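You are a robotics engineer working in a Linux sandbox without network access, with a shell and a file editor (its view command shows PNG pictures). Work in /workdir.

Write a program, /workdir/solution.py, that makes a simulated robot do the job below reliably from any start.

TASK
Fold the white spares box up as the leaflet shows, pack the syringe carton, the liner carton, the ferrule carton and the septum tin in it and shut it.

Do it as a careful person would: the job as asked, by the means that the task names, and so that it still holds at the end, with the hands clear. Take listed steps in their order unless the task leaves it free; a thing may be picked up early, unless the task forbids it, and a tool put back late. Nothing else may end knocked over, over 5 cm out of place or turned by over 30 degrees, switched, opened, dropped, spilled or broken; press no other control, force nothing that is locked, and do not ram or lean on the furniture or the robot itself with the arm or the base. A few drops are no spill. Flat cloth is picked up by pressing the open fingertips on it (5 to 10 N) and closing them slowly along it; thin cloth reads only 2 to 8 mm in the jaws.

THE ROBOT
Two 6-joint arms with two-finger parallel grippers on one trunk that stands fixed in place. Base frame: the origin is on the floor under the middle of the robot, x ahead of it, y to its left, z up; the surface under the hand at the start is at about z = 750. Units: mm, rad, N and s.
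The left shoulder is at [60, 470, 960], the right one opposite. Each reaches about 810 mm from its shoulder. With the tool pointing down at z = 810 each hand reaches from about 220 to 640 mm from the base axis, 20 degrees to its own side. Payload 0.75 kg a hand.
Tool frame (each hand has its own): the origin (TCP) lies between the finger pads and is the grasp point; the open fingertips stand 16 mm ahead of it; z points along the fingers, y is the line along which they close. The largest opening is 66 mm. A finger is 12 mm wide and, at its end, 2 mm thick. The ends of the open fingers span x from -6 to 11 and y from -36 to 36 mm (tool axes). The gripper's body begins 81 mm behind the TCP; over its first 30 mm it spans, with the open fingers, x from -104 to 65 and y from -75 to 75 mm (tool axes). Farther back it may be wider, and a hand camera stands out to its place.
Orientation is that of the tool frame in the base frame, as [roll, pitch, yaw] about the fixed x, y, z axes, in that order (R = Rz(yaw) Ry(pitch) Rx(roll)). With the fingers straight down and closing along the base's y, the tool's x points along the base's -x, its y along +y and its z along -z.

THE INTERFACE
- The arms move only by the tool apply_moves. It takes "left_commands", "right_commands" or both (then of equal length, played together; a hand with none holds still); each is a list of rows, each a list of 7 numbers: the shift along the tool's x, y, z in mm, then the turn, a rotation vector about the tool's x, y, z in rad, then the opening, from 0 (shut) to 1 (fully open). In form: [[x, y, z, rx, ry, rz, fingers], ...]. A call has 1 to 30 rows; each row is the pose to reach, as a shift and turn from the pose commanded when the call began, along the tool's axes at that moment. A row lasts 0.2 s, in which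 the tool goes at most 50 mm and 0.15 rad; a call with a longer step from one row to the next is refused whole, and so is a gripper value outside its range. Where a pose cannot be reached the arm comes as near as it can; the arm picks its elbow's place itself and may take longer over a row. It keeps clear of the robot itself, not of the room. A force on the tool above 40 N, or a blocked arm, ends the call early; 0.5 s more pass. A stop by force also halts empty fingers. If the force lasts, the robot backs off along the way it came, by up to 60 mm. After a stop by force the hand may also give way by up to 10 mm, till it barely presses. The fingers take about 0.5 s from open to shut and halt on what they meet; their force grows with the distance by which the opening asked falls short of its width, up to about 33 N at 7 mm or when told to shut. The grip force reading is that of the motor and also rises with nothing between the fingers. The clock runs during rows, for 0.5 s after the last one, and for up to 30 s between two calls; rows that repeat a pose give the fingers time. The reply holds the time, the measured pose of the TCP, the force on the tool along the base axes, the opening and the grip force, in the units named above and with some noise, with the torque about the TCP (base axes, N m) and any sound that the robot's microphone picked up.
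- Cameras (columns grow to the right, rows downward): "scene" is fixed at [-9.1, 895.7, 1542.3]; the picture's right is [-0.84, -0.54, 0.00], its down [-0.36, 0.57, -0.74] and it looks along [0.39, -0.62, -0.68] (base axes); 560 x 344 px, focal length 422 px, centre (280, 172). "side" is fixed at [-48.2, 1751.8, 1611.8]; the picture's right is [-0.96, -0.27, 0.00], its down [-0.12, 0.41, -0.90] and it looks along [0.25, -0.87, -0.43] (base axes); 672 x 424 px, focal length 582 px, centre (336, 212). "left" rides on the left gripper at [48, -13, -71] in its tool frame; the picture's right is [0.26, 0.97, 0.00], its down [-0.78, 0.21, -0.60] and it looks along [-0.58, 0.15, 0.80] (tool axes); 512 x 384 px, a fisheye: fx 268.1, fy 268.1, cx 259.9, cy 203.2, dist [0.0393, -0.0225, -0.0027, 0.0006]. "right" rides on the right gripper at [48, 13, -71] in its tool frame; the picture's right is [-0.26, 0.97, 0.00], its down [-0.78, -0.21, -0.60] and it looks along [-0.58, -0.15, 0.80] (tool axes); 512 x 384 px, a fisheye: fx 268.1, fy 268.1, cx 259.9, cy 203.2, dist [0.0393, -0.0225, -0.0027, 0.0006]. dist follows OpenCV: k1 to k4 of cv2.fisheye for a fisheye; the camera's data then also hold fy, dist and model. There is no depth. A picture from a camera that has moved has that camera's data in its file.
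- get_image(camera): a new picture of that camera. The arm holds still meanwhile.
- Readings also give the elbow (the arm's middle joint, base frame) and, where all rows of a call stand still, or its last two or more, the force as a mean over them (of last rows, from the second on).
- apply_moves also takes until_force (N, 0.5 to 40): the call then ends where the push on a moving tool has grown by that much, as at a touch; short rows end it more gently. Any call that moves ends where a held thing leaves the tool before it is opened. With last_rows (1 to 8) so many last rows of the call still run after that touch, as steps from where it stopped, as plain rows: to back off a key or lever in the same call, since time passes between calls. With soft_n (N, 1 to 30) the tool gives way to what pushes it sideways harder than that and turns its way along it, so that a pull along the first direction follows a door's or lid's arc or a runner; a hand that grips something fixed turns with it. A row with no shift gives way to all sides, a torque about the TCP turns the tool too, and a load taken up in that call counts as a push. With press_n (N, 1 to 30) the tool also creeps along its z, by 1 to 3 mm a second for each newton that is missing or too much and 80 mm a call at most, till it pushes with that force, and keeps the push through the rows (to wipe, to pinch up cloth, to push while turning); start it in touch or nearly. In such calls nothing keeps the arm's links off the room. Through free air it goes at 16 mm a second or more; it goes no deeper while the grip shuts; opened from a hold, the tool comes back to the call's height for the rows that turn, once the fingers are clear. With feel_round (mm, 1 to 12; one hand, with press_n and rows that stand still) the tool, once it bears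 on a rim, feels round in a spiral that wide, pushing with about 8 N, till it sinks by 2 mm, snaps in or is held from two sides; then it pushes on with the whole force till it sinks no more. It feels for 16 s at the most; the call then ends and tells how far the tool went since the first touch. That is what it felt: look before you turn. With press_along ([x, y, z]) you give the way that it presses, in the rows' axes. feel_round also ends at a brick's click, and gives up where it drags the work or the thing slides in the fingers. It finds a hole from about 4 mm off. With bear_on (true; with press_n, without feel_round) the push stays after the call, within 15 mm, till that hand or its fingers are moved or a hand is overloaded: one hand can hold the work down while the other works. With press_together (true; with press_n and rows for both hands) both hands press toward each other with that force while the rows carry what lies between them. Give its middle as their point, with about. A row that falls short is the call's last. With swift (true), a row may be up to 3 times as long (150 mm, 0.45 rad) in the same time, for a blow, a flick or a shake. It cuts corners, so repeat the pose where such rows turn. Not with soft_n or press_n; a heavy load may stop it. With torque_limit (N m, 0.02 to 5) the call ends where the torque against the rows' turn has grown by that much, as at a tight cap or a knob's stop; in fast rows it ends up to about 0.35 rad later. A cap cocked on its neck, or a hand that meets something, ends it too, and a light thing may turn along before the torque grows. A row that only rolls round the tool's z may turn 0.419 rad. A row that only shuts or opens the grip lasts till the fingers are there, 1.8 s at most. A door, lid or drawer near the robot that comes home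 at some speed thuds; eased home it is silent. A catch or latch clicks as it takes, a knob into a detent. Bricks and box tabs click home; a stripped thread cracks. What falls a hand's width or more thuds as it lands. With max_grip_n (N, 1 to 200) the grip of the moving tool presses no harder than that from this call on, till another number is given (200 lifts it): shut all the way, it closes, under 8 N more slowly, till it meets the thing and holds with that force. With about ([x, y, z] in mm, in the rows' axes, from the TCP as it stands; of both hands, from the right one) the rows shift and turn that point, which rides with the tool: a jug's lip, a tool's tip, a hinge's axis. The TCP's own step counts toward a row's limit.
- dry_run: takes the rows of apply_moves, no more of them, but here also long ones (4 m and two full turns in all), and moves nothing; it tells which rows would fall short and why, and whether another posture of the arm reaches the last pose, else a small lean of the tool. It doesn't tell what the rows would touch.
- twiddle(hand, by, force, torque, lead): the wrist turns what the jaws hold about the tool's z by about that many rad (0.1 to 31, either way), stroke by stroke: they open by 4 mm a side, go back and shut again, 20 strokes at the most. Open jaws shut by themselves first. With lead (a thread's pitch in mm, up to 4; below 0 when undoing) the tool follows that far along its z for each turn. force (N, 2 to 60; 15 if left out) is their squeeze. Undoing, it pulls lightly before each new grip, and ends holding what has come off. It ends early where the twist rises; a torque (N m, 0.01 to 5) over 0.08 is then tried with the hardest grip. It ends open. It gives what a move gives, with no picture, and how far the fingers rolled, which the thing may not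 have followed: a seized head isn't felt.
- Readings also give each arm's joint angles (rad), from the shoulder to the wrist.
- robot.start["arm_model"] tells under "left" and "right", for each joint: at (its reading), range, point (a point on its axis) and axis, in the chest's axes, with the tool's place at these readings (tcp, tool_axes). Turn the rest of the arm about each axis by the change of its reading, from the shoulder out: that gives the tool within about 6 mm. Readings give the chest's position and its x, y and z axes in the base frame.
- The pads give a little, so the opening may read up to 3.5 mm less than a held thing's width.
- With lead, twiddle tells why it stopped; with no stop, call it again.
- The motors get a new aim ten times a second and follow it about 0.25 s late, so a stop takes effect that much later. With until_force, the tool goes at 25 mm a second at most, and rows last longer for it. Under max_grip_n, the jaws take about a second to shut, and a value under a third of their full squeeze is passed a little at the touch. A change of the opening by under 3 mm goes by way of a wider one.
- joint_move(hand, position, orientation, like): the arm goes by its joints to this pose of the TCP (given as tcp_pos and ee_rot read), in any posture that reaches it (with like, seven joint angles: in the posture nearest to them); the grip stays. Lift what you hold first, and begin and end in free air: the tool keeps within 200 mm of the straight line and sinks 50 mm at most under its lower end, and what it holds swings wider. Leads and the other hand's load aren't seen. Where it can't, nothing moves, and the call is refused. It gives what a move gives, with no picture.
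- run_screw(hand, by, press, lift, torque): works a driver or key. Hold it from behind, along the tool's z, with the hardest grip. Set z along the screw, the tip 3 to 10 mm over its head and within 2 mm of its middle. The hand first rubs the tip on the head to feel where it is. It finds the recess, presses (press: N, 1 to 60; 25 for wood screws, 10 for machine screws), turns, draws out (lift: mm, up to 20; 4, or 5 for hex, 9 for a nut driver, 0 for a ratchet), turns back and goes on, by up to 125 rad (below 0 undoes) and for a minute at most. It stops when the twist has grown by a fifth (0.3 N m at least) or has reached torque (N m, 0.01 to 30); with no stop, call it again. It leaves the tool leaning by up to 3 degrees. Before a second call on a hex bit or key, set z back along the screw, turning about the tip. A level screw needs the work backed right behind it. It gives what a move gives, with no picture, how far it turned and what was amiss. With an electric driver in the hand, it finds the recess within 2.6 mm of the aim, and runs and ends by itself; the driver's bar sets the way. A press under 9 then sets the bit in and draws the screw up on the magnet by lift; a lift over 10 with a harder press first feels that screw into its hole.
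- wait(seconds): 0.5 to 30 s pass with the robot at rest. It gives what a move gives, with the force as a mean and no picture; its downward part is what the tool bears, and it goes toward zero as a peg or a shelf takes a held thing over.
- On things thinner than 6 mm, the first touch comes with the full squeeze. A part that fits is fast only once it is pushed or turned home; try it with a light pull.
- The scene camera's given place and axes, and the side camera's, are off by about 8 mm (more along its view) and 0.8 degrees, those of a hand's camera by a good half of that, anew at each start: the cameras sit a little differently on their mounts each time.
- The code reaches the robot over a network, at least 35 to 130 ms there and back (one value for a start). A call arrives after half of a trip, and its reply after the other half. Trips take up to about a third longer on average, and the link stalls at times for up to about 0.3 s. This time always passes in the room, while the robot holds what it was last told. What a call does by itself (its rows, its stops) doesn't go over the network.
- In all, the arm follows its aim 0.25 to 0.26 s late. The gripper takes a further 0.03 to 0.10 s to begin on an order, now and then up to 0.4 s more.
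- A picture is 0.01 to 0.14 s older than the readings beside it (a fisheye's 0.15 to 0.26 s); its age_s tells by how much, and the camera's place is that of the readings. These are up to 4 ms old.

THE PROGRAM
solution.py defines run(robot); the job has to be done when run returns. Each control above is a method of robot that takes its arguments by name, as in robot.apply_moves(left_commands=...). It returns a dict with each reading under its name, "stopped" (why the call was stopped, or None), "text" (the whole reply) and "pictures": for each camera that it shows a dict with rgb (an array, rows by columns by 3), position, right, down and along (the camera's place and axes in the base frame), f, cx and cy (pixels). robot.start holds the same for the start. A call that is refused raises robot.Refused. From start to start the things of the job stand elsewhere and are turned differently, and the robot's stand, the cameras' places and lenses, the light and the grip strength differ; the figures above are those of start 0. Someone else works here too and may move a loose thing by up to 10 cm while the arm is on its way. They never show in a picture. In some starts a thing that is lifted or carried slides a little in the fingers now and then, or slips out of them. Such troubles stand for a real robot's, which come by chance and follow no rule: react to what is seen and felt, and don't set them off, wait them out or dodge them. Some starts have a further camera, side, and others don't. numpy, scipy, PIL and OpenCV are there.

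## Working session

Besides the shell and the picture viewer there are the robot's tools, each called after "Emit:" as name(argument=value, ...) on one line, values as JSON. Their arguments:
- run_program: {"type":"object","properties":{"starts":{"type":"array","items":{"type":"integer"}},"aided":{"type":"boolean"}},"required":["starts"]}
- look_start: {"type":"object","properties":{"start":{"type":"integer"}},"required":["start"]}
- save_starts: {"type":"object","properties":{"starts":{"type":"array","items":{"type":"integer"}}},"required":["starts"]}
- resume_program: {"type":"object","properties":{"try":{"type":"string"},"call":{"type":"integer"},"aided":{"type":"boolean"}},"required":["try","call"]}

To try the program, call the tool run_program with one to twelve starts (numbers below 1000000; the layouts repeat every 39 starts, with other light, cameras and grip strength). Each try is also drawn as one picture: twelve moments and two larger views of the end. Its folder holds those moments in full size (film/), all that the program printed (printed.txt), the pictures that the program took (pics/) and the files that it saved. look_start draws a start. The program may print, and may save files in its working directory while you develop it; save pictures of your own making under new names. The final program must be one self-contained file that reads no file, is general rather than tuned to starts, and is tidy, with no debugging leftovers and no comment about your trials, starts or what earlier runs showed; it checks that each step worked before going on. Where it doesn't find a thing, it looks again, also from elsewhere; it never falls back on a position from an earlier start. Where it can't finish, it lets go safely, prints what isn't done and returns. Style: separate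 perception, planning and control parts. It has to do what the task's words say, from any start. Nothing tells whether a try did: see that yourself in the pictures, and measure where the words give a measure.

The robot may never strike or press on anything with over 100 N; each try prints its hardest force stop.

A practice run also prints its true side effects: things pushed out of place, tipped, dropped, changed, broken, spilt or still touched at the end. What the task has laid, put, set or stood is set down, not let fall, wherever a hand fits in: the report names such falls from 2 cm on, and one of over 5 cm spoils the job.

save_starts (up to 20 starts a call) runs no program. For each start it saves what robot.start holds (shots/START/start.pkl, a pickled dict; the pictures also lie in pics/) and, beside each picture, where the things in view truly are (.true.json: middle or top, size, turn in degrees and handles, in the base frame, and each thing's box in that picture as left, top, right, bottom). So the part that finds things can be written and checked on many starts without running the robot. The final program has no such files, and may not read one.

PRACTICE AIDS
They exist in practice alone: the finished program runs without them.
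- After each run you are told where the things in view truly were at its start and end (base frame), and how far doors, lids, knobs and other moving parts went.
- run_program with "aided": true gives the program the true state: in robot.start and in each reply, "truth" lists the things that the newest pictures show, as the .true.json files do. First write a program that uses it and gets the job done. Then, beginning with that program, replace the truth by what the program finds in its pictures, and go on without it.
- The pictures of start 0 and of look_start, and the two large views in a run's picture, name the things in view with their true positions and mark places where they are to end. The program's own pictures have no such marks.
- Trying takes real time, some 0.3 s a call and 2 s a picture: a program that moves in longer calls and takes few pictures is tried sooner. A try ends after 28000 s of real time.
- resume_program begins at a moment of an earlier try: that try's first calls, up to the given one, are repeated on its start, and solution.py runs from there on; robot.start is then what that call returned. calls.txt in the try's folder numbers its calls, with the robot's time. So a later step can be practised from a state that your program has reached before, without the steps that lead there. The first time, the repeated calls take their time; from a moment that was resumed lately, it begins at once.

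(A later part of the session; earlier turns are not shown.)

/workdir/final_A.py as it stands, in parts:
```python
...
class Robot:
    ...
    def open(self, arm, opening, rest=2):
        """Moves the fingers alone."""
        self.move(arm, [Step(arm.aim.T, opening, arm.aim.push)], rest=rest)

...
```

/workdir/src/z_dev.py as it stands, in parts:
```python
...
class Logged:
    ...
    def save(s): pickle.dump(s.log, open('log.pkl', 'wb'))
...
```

```bash
cd /workdir && cmp solution.py final_A.py && echo same && wc -l solution.py && ls runs | grep '^097' && ls runs/097_start767
```

```text
same
2487 solution.py
097_start437
097_start478
097_start519
097_start561
097_start603
097_start644
097_start686
097_start727
097_start767
097_start808
097_start849
097_start893
calls.txt
film
film.png
pics
printed.txt
solution.py
```

View /workdir/runs/097_start767/film.png

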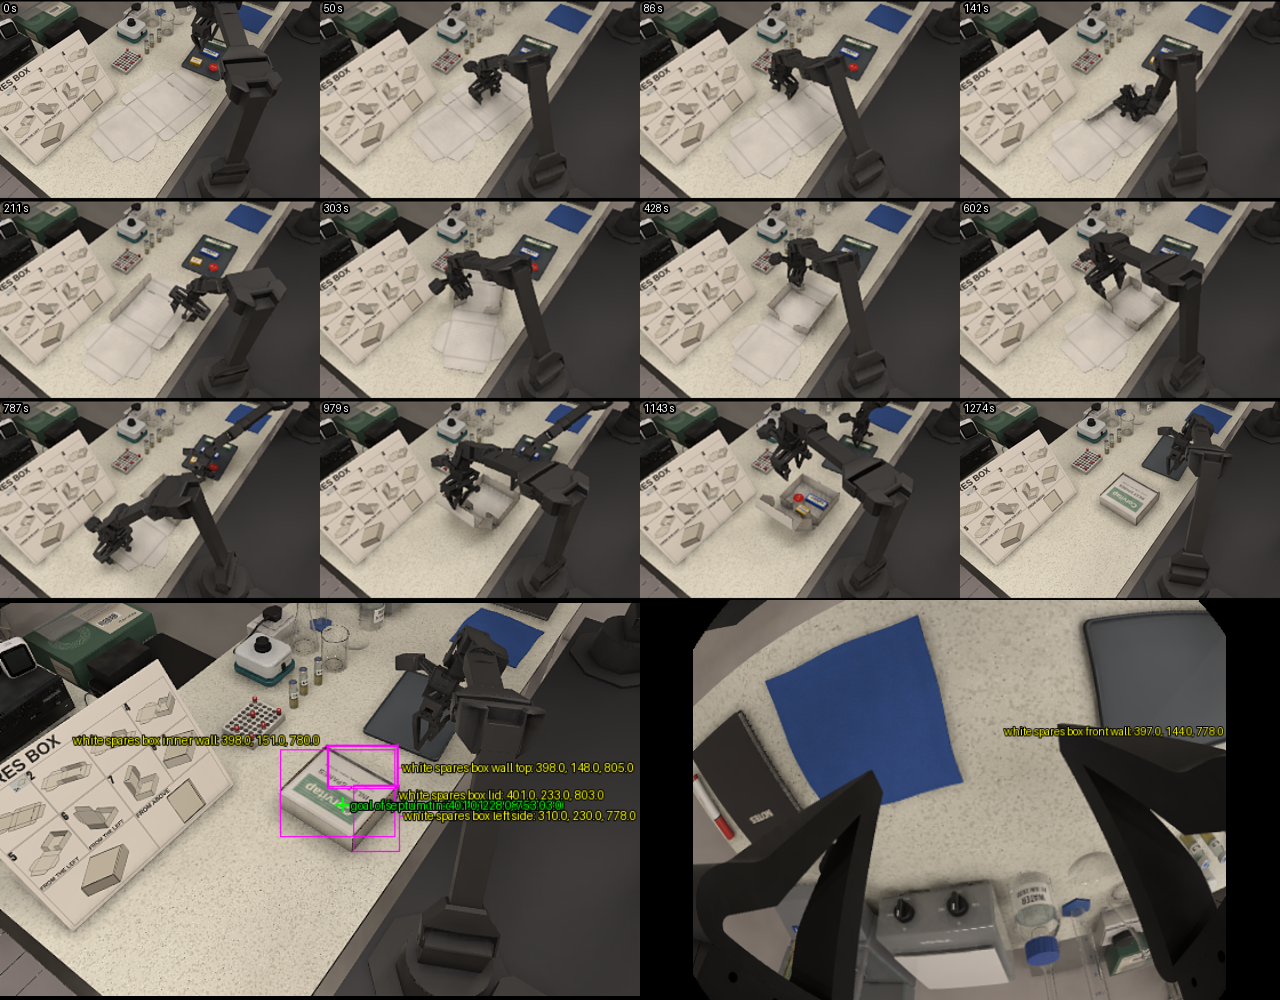

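View /workdir/runs/097_start686/film.png

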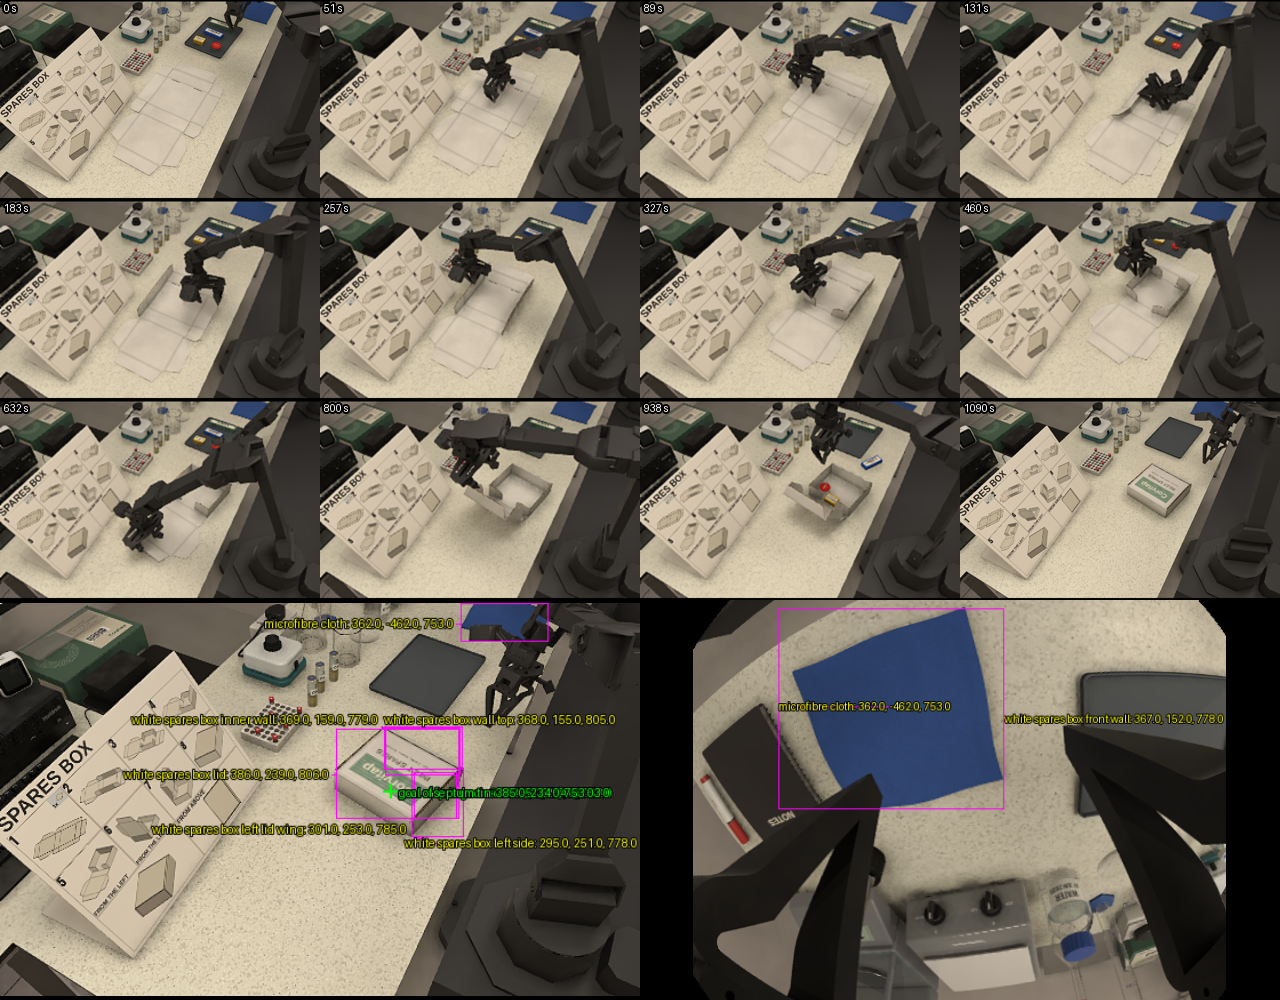

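View /workdir/runs/097_start437/film.png

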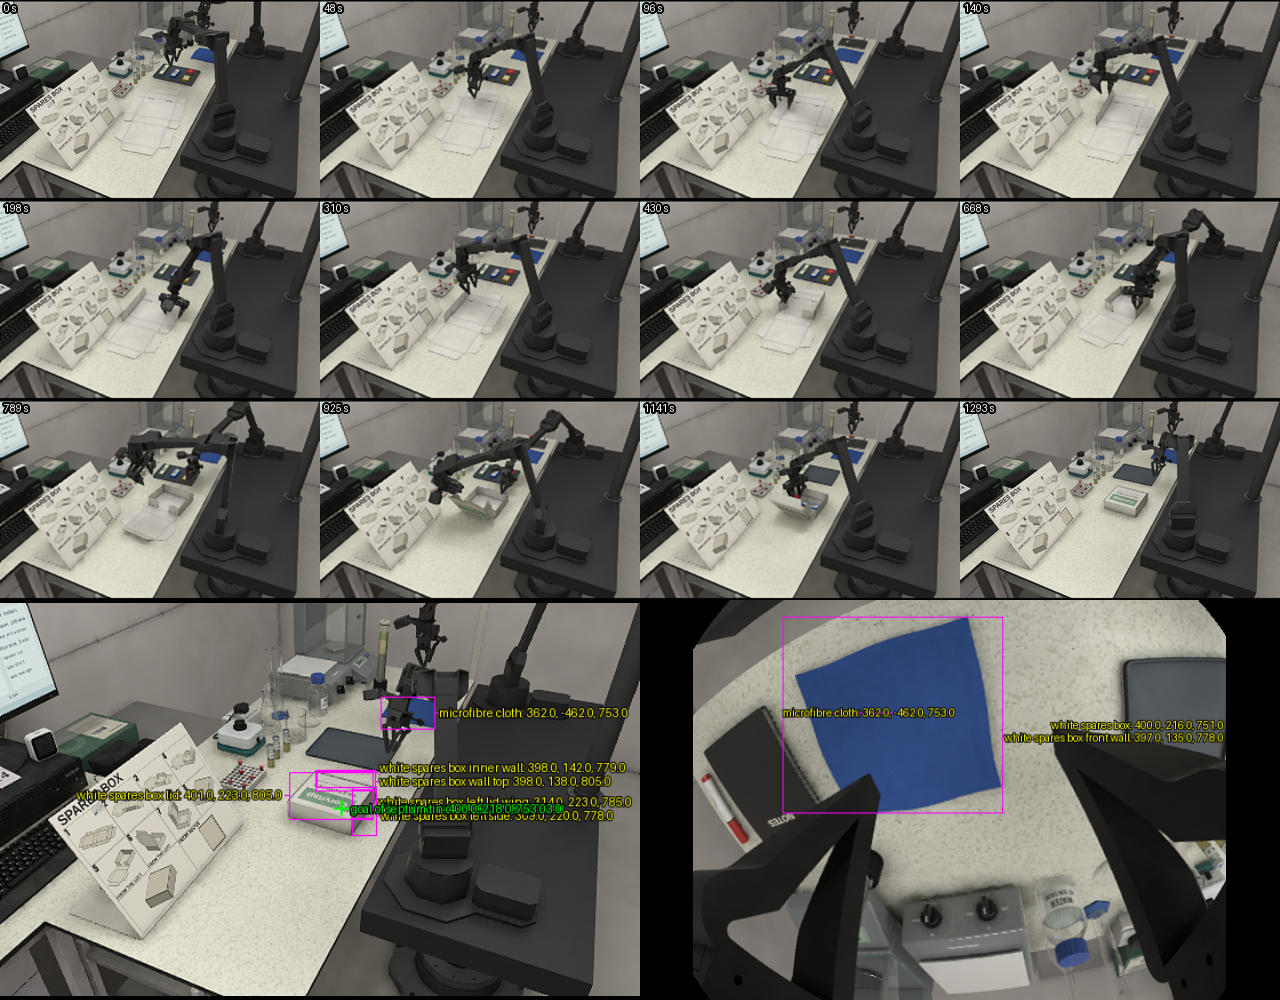

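```bash
cd /workdir && ls runs/097_start686/film runs/097_start686/pics | head -60; for s in 437 478 519 561 603 644 686 727 767 808 849 893; do echo "== $s"; cat runs/097_start$s/printed.txt | tail -n 12; done
```

```text
runs/097_start686/film:
00_0s.png
01_51s.png
02_89s.png
03_131s.png
04_183s.png
05_257s.png
06_327s.png
07_460s.png
08_632s.png
09_800s.png
10_938s.png
11_1090s.png

runs/097_start686/pics:
000_left.json
000_left.png
000_right.json
000_right.png
000_scene.json
000_scene.png
000_side.json
000_side.png
003_left.json
003_left.png
006_left.json
006_left.png
008_left.json
008_left.png
012_left.json
012_left.png
015_left.json
015_left.png
017_left.json
017_left.png
021_left.json
021_left.png
024_left.json
024_left.png
026_left.json
026_left.png
035_left.json
035_left.png
038_left.json
038_left.png
058_left.json
058_left.png
081_left.json
081_left.png
096_left.json
096_left.png
099_left.json
099_left.png
107_left.json
107_left.png
110_left.json
110_left.png
128_left.json
128_left.png
141_left.json
== 437
Trying again to pack the septum tin: no hold on the septum tin
The box is folded, packed and shut.
== 478
Trying again to pack the ferrule carton: no hold on the ferrule carton
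The box is folded, packed and shut.
== 519
The box is folded, packed and shut.
== 561
Trying again to lock the front wall: stopped in row 3 (left hand): the force on the tool passed its limit at 47 N (the readings are from after the stop); the commanded pose is now the measured one
Trying again to pack the ferrule carton: no hold on the ferrule carton
The box is folded, packed and shut.
== 603
The box is folded, packed and shut.
== 644
Trying again to lock the front wall: stopped in row 2 (left hand): the force on the tool passed its limit at 40 N (the readings are from after the stop); the commanded pose is now the measured one
The box is folded, packed and shut.
== 686
The box is folded, packed and shut.
== 727
Trying again to pack the septum tin: no hold on the septum tin
The box is folded, packed and shut.
== 767
The box is folded, packed and shut.
== 808
Trying again to lock the front wall: stopped in row 3 (left hand): the force on the tool passed its limit at 45 N (the readings are from after the stop); the commanded pose is now the measured one
Trying again to lock the front wall: stopped in row 4 (left hand): the force on the tool passed its limit at 40 N (the readings are from after the stop); the commanded pose is now the measured one
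The box is folded, packed and shut.
== 849
The box is folded, packed and shut.
== 893
Trying again to fold a side up: no hold on side_l
The box is folded, packed and shut.
```

```bash
cd /workdir && python3 - <<'E'
import glob, json, numpy as np
from PIL import Image, ImageDraw
tiles=[]
for d in sorted(glob.glob('runs/097_start*')):
    f=sorted(glob.glob(d+'/film/11_*.png'))[0]
    im=Image.open(f).convert('RGB')
    js=sorted(glob.glob(d+'/pics/*_left.png'))
    print(d, im.size, js[-1], sorted(glob.glob(d+'/pics/*_scene.png'))[-1])
    W,H=im.size
    c=im.crop((int(W*.36),int(H*.26),int(W*.76),int(H*.70))).resize((512,352),Image.LANCZOS)
    ImageDraw.Draw(c).text((4,4),d[-3:],fill=(255,0,0))
    tiles.append(c)
M=Image.new('RGB',(512*3,352*4))
for i,t in enumerate(tiles): M.paste(t,(512*(i%3),352*(i//3)))
M.save('/tmp/ends097.png')
E
```

```text
runs/097_start437 (640, 400) runs/097_start437/pics/709_left.png runs/097_start437/pics/000_scene.png
runs/097_start478 (640, 400) runs/097_start478/pics/620_left.png runs/097_start478/pics/000_scene.png
runs/097_start519 (640, 400) runs/097_start519/pics/621_left.png runs/097_start519/pics/000_scene.png
runs/097_start561 (640, 400) runs/097_start561/pics/657_left.png runs/097_start561/pics/000_scene.png
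runs/097_start603 (640, 400) runs/097_start603/pics/616_left.png runs/097_start603/pics/000_scene.png
runs/097_start644 (640, 400) runs/097_start644/pics/534_left.png runs/097_start644/pics/000_scene.png
runs/097_start686 (640, 400) runs/097_start686/pics/567_left.png runs/097_start686/pics/000_scene.png
runs/097_start727 (640, 400) runs/097_start727/pics/589_left.png runs/097_start727/pics/000_scene.png
runs/097_start767 (640, 400) runs/097_start767/pics/653_left.png runs/097_start767/pics/000_scene.png
runs/097_start808 (640, 400) runs/097_start808/pics/627_left.png runs/097_start808/pics/000_scene.png
runs/097_start849 (640, 400) runs/097_start849/pics/533_left.png runs/097_start849/pics/000_scene.png
runs/097_start893 (640, 400) runs/097_start893/pics/630_left.png runs/097_start893/pics/000_scene.png
```

View /tmp/ends097.png

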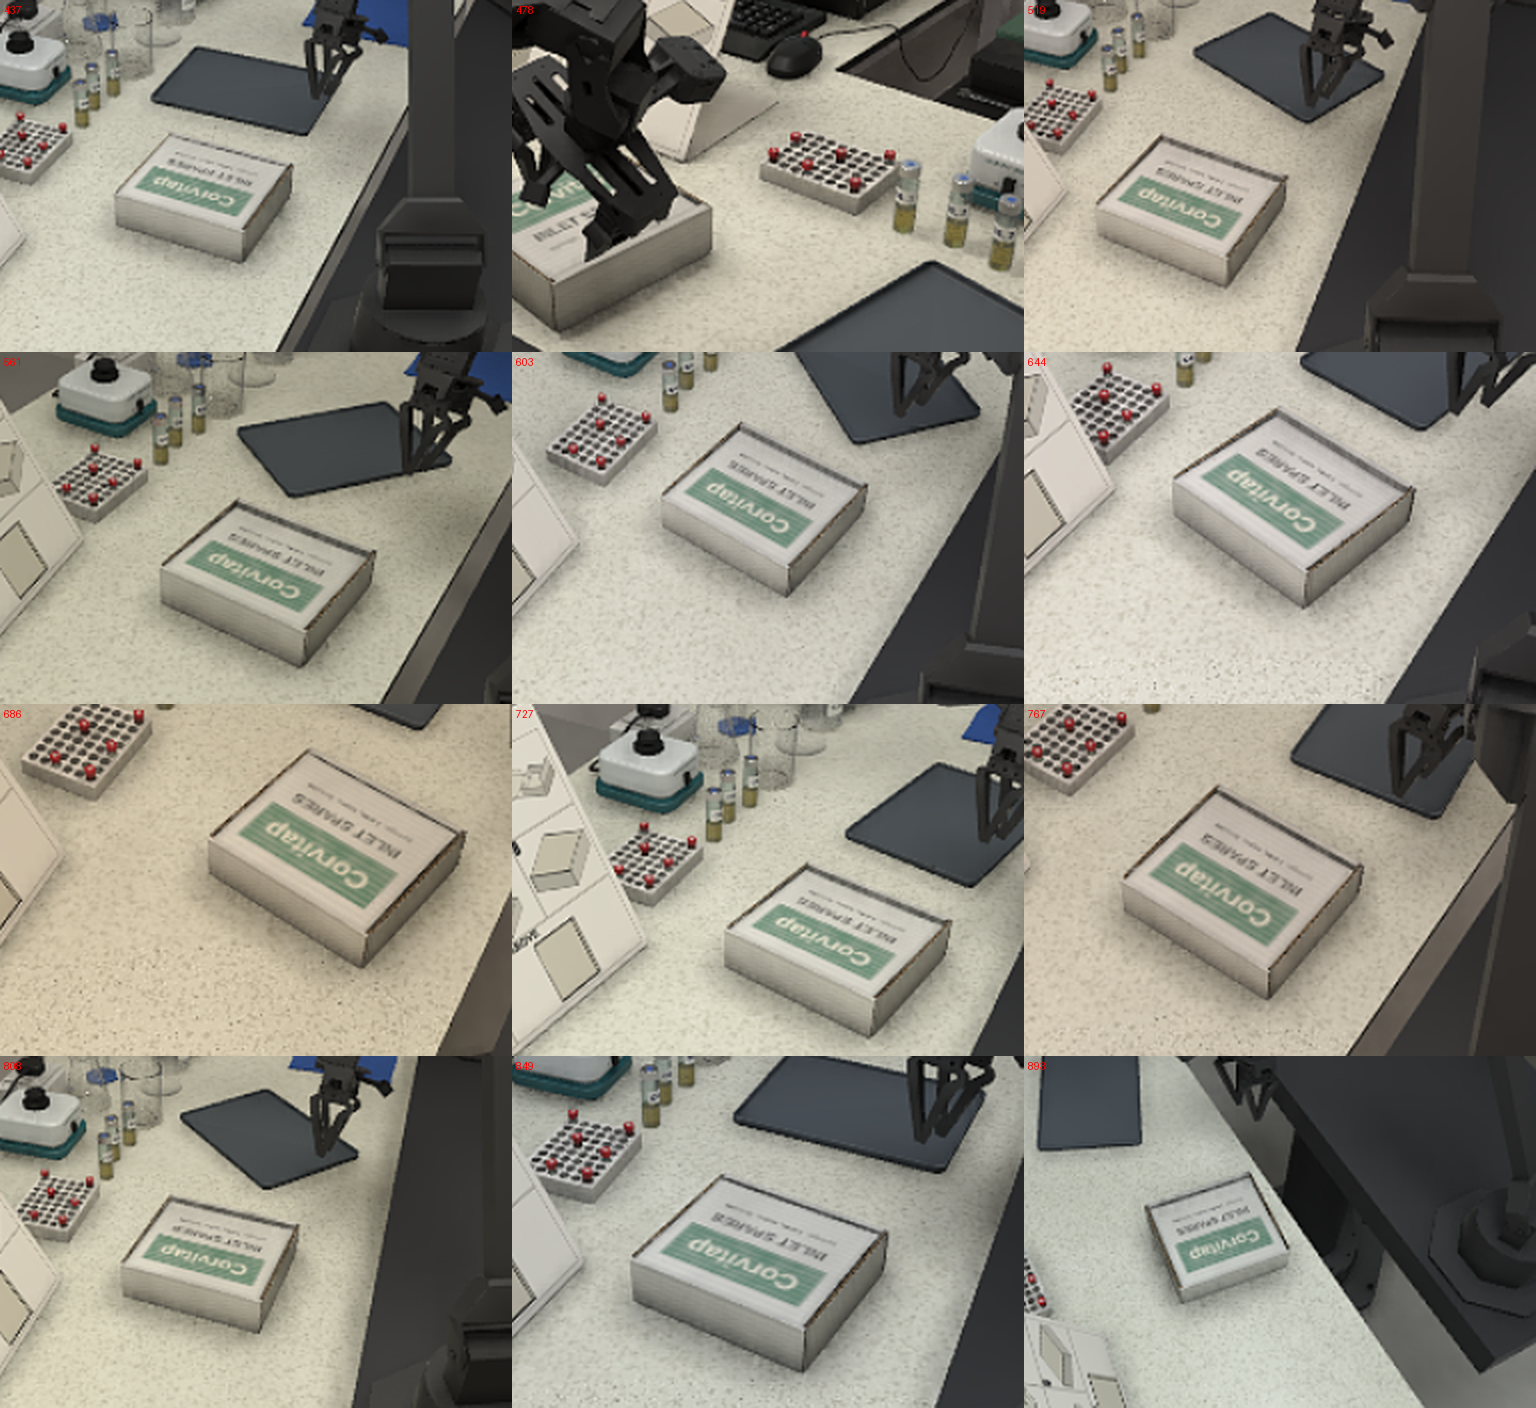

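```bash
cd /workdir && ls new && wc -l new/* && cat mk && grep -n "^def \|^class \|^    def " solution.py | head -260
```

```text
a_geom.py
b_kin.py
c_model.py
d_see.py
e_bench.py
f_plan.py
g_arm.py
h_work.py
i_fold.py
j_lid.py
k_pack.py
y_job.py
z_dev.py
   151 new/a_geom.py
    79 new/b_kin.py
    91 new/c_model.py
   496 new/d_see.py
   137 new/e_bench.py
   363 new/f_plan.py
   233 new/g_arm.py
   200 new/h_work.py
   345 new/i_fold.py
   192 new/j_lid.py
   167 new/k_pack.py
    33 new/y_job.py
    99 new/z_dev.py
  2586 total
#!/bin/bash
# mk [python lines to append]
cd /workdir; cat new/[a-y]_*.py new/z_dev.py > solution.py; for l in "$@"; do if [ -f "$l" ]; then cat "$l"; else echo "$l"; fi; done >> solution.py; python3 -m py_compile solution.py && echo ok
17:class Trouble(Exception):
28:def vec(*v):
32:def unit(v):
37:def sin(deg):
41:def cos(deg):
45:def rot(axis, deg):
49:def pose(R=None, p=(0, 0, 0)):
57:def inv(T):
61:def apply(T, pts):
65:def turn_about(point, axis, deg):
70:def to_six(T):
75:def from_six(v):
79:def blend(A, B, t):
84:def flat_pose(x, y, z, yaw):
88:def yaw_of(T):
92:def wrap(deg, period=360.0):
96:class View:
99:    def __init__(self, picture):
109:    def _radius(self, theta):
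113:    def pixels(self, pts):
124:    def project(self, pts, T=None):
127:    def rays(self, px):
138:    def on_level(self, px, z, T=None):
144:    def sample(self, image, px):
163:def _ry(a):
168:def _rz(a):
173:class Chain:
178:    def __init__(self, start, side):
185:    def frames(self, q):
196:    def forward(self, q):
200:    def jacobian(self, q, point):
207:    def inverse(self, T, near):
226:    def margin(self, q):
241:class Panel:
242:    def __init__(self, parent, outline, hinge=None, outward=None):
256:    def outside(self, xy):
261:def _blank():
262:    def across(*half):
288:def carried_by(hinge, name):
294:def panel_poses(floor, angles):
303:def finger_corners(opening, side):
310:class Thing:
313:    def __init__(self, name, size, hues, chroma, slot, is_round=False):
328:class Belief:
329:    def __init__(self):
332:    def add(self, name, sigma):
339:    def reset(self, name, mean, sigma):
345:    def loosen(self, name, sigma):
349:    def __getitem__(self, name):
352:    def sigma(self, name):
355:    def solve(self, x, J, residual, noise, reach):
368:class HandEye:
371:    def __init__(self, belief, chain, side):
380:    def loads(self, q):
390:    def _terms(self, q):
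396:    def tool(self, q, x=None):
401:    def joints(self, T, near):
406:    def camera(self, q, x):
412:    def twists(self, q, x):
419:def own_twists(T):
425:class Marks:
428:    def __init__(self, piece=19.0):
444:    def seen_from(self, poses, eye):
469:def hidden(points, eye, poses, margin=1.5):
482:def colour_masks(view):
497:def blobs(mask):
504:class EdgeImage:
509:    def __init__(self, view):
524:    def respond(self, line, normal, width, reach):
545:    def by_direction(self, count=12):
561:def best_peaks(offsets, response, spread, floor):
576:class Tracker:
581:    def __init__(self, chains):
591:    def floor(self, x=None):
595:    def angles(self, x=None):
598:    def poses(self, x=None):
601:    def place_box(self, x, y, yaw, mm, deg):
604:    def box_may_move(self, mm, deg):
608:    def camera(self, view, side, near):
612:    def expect(self, hinge, angle, spread):
620:    def _joints(self, view, side, near):
624:    def _slopes(self, view, camera, points, normal):
630:    def _predict(self, view, side, q, x):
661:    def _fit(self, image, side, q):
686:    def _search(self, image, side, q, count=6):
706:    def see_box(self, view, side, near, guesses=({},)):
750:    def see_fingers(self, view, side, opening):
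786:    def find_blank(self, view, side, near):
828:class Patch:
831:    def __init__(self, middle, yaw, size, base=0.0):
835:    def pose(self):
838:    def corners(self):
841:    def beyond(self, points):
846:    def gap(self, other):
850:    def holds(self, other, margin=0.0):
853:    def distance(self, points):
857:    def outline(self, is_round):
866:    def at(self, middle, yaw, base):
870:class Shot:
873:    def __init__(self, view, camera):
876:    def from_above(self, image, xs, ys, height=0.0):
881:    def brightness(self):
887:def find_bench_edge(shot, y):
901:def find_tray(shots):
919:def fit_thing(shot, thing, px, size, base):
927:    def misses(p):
937:def find_thing(shot, thing, bench):
970:class Step:
974:    def __init__(self, T, opening=None, push=0.0):
977:    def raised(self, mm):
980:    def drawn_back(self, mm):
984:def xz(x, z):
988:def tool_pose(point, along, closing, opening=0.0, finger=MIDDLE, flip=1):
996:def spring_back(held):
1001:class Crease:
1005:    def __init__(self, floor, name, flip=1, along=0.0, lean=0.0):
1012:    def on_flap(angle, r, outside=0.0):
1015:    def tool(self, point, tilt, opening=0.0, finger=MIDDLE):
1019:    def step(self, point, tilt, opening=0.0, finger=MIDDLE, push=0.0):
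1022:    def fingertips(self, T, opening):
1027:class Grip:
1030:    def __init__(self, floor, angles, name, held):
1034:    def at(cls, floor, angles, name, point, along, flip):
1038:    def taken(cls, floor, angles, name, T):
1041:    def step(self, angles=None, opening=0.0, push=0.0):
1044:    def path(self, *keys, push=0.0):
1055:def grips_on(floor, angles, name):
1072:def front_point(front, top, inner, r, outside=0.0):
1078:def hand_points(opening):
1085:def box_points(poses, names=NAMES):
1096:class Workplace:
1099:    def __init__(self):
1103:    def far(self):
1106:    def has_room_at(self, point):
1110:    def level_at(self, point):
1113:    def clearance(self, arm, step):
1121:    def ease(self, arm, steps):
1135:    def choose(self, arm, ways, path):
1142:    def clear_of_tray(self, x, y, yaw, half_width, front, gap):
1151:    def place_for_right_side(self, yaw):
1156:    def place_for_left_side(self):
1159:    def place_for_ears(self):
1163:    def place_for_front(self, angle):
1168:    def place_for_lid(self):
1171:    def place_for_closing(self):
1175:def way_through_air(arm, target, obstacles):
1196:class Hold:
1200:    def __init__(self, size, across, tilt, off=0.0):
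1207:    def step(self, patch, turn, opening):
1211:    def around(self, patch, turn, gap):
1215:class Packing:
1221:    def __init__(self, bench, poses, others):
1227:    def in_box(self, middle, yaw, size, base=CARD):
1230:    def room(self, step):
1238:    def best_turn(self, arm, thing, hold, patch, gap):
1247:    def transfer(self, arm, thing, origin, goal):
1257:    def slot(self, thing, size):
1270:    def handover(self, arms, thing, origin):
1287:class Closing:
1290:    def __init__(self, floor, angles):
1293:    def behind(self, y, z, tilt, finger=INNER):
1298:    def in_front(self, y, z, tilt=50, push=0.0):
1303:    def on_flap(self, lid, flap, gap=0.0):
1308:    def pushing_up(self):
1324:class Arm:
1329:    def __init__(self, start, side, chain, eye):
1337:    def read(self, reply):
1347:    def pose(self):
1350:    def halted(self):
1354:    def _shares(self):
1357:    def lag(self, q):
1363:    def bend(self, q, step):
1367:    def learn(self, gain):
1370:    def posture(self, T):
1378:    def joints_for(self, step, near):
1384:    def sample(self, steps, speed, turn):
1399:    def commands(self, steps):
1417:class Robot:
1420:    def __init__(self, robot):
1428:    def _took(self, reply):
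1434:    def _order(self, control, **arguments):
1440:    def _play(self, plans, carrying):
1475:    def _rows(plans):
1486:    def move(self, arm, steps, speed=150, turn=35, rest=0, late=False, carrying=False):
1489:    def move_both(self, paths, speed=150, turn=35, rest=0, late=False, carrying=False):
1499:    def travel(self, arm, steps, speed=200, turn=38):
1504:    def go(self, arm, step):
1509:    def press(self, arm, step, force, push):
1519:    def insist(self, arm, step, most, speed=30):
1530:    def open(self, arm, opening, rest=2):
1534:    def wait(self, seconds):
1537:    def jump(self, arm, T):
1545:    def picture(self, arm):
1548:    def shot(self, arm):
1557:class Worker:
1562:    def __init__(self, robot, bench):
1568:    def floor(self):
1571:    def angle(self, name):
1574:    def in_box(self, point, along, closing, opening=FULL_OPENING, finger=MIDDLE, flip=1, push=0.0):
1578:    def park(self, arm):
1582:    def over_box(self, y=0, height=190):
1585:    def look(self, arm, stand, moved=4.0, guesses=None, **folds):
1606:    def let_go(self):
1620:    def until(self, done, action, tries, aim, act_first=False):
1633:    def ease_of_holding(self, name, path):
1636:    def take(self, name, path):
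1656:    def release(self, arm, opening=22, back=60):
1660:    def is_at(self, place, mm=12):
1663:    def drag(self, place):
1679:    def slide(self, place):
1696:    def bring_to(self, place, mm=12):
1700:class Survey(Worker):
1703:    def settle_cameras(self):
1712:    def find_blank(self):
1730:    def find_edge(self):
1740:    def find_tray(self):
1757:class Folder(Worker):
1763:    def crease(self, name, tilts, leans=(0,)):
1774:    def look_at_flap(self, name, most):
1780:    def pinch(self, name):
1813:    def fork(self, crease):
1840:    def bend(self, crease, radius, top):
1852:    def fold_side(self, name, place):
1859:    def stand_side(self, name, place):
1863:    def roll(self, name, top, hold, rest):
1872:    def look_at_ear(self, name):
1877:    def turn_ear_in(self, name, least):
1885:    def fold_sides_and_ears(self):
1892:class FrontWall(Worker):
1901:    def __init__(self, robot, bench):
1905:    def state(self):
1908:    def expect_wall(self, state, spread):
1912:    def finger(self, point, opening, push=0.0):
1916:    def on_wall(self, state, gap=0.0):
1924:    def astride(self, x, z, opening, push=0.0):
1928:    def see(self):
1937:    def pin_floor(self):
1945:    def unpin_floor(self):
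1948:    def slip_under(self):
1961:    def approach_wall(self):
1966:    def sweep_path(self):
1978:    def raise_partly(self, states):
1986:    def sweep(self, states):
2000:    def shut_wall(self):
2011:    def free_tabs(self):
2017:    def press_home(self):
2031:    def rock(self):
2042:    def latch(self):
2054:    def looks_shut(self):
2057:    def latch_anew(self):
2063:    def roll_over(self):
2088:    def locked(self):
2093:    def fold(self):
2098:class Lid(Folder):
2101:    def pin_box(self):
2111:    def unpin_box(self):
2114:    def see(self, **folds):
2117:    def square_ear(self, name):
2125:    def lift_by_flap(self):
2156:    def raise_back(self):
```

```bash
cd /workdir && for d in runs/*_start*; do s=${d##*start}; if [ $((s % 39)) -eq 19 ] || [ $((s % 39)) -eq 36 ]; then echo "$d layout $((s%39))"; tail -n 3 $d/printed.txt | cut -c1-200; fi; done; ls shots | tr '\n' ' '
```

```text
runs/089_start270 layout 36
runs/094_start331 layout 19
runs/095_start348 layout 36
runs/096_start348 layout 36
0 1 10 11 12 13 14 15 16 17 18 19 2 20 21 22 23 24 25 26 27 28 29 3 30 31 32 33 34 35 36 37 38 4 5 6 7 8 9 
```

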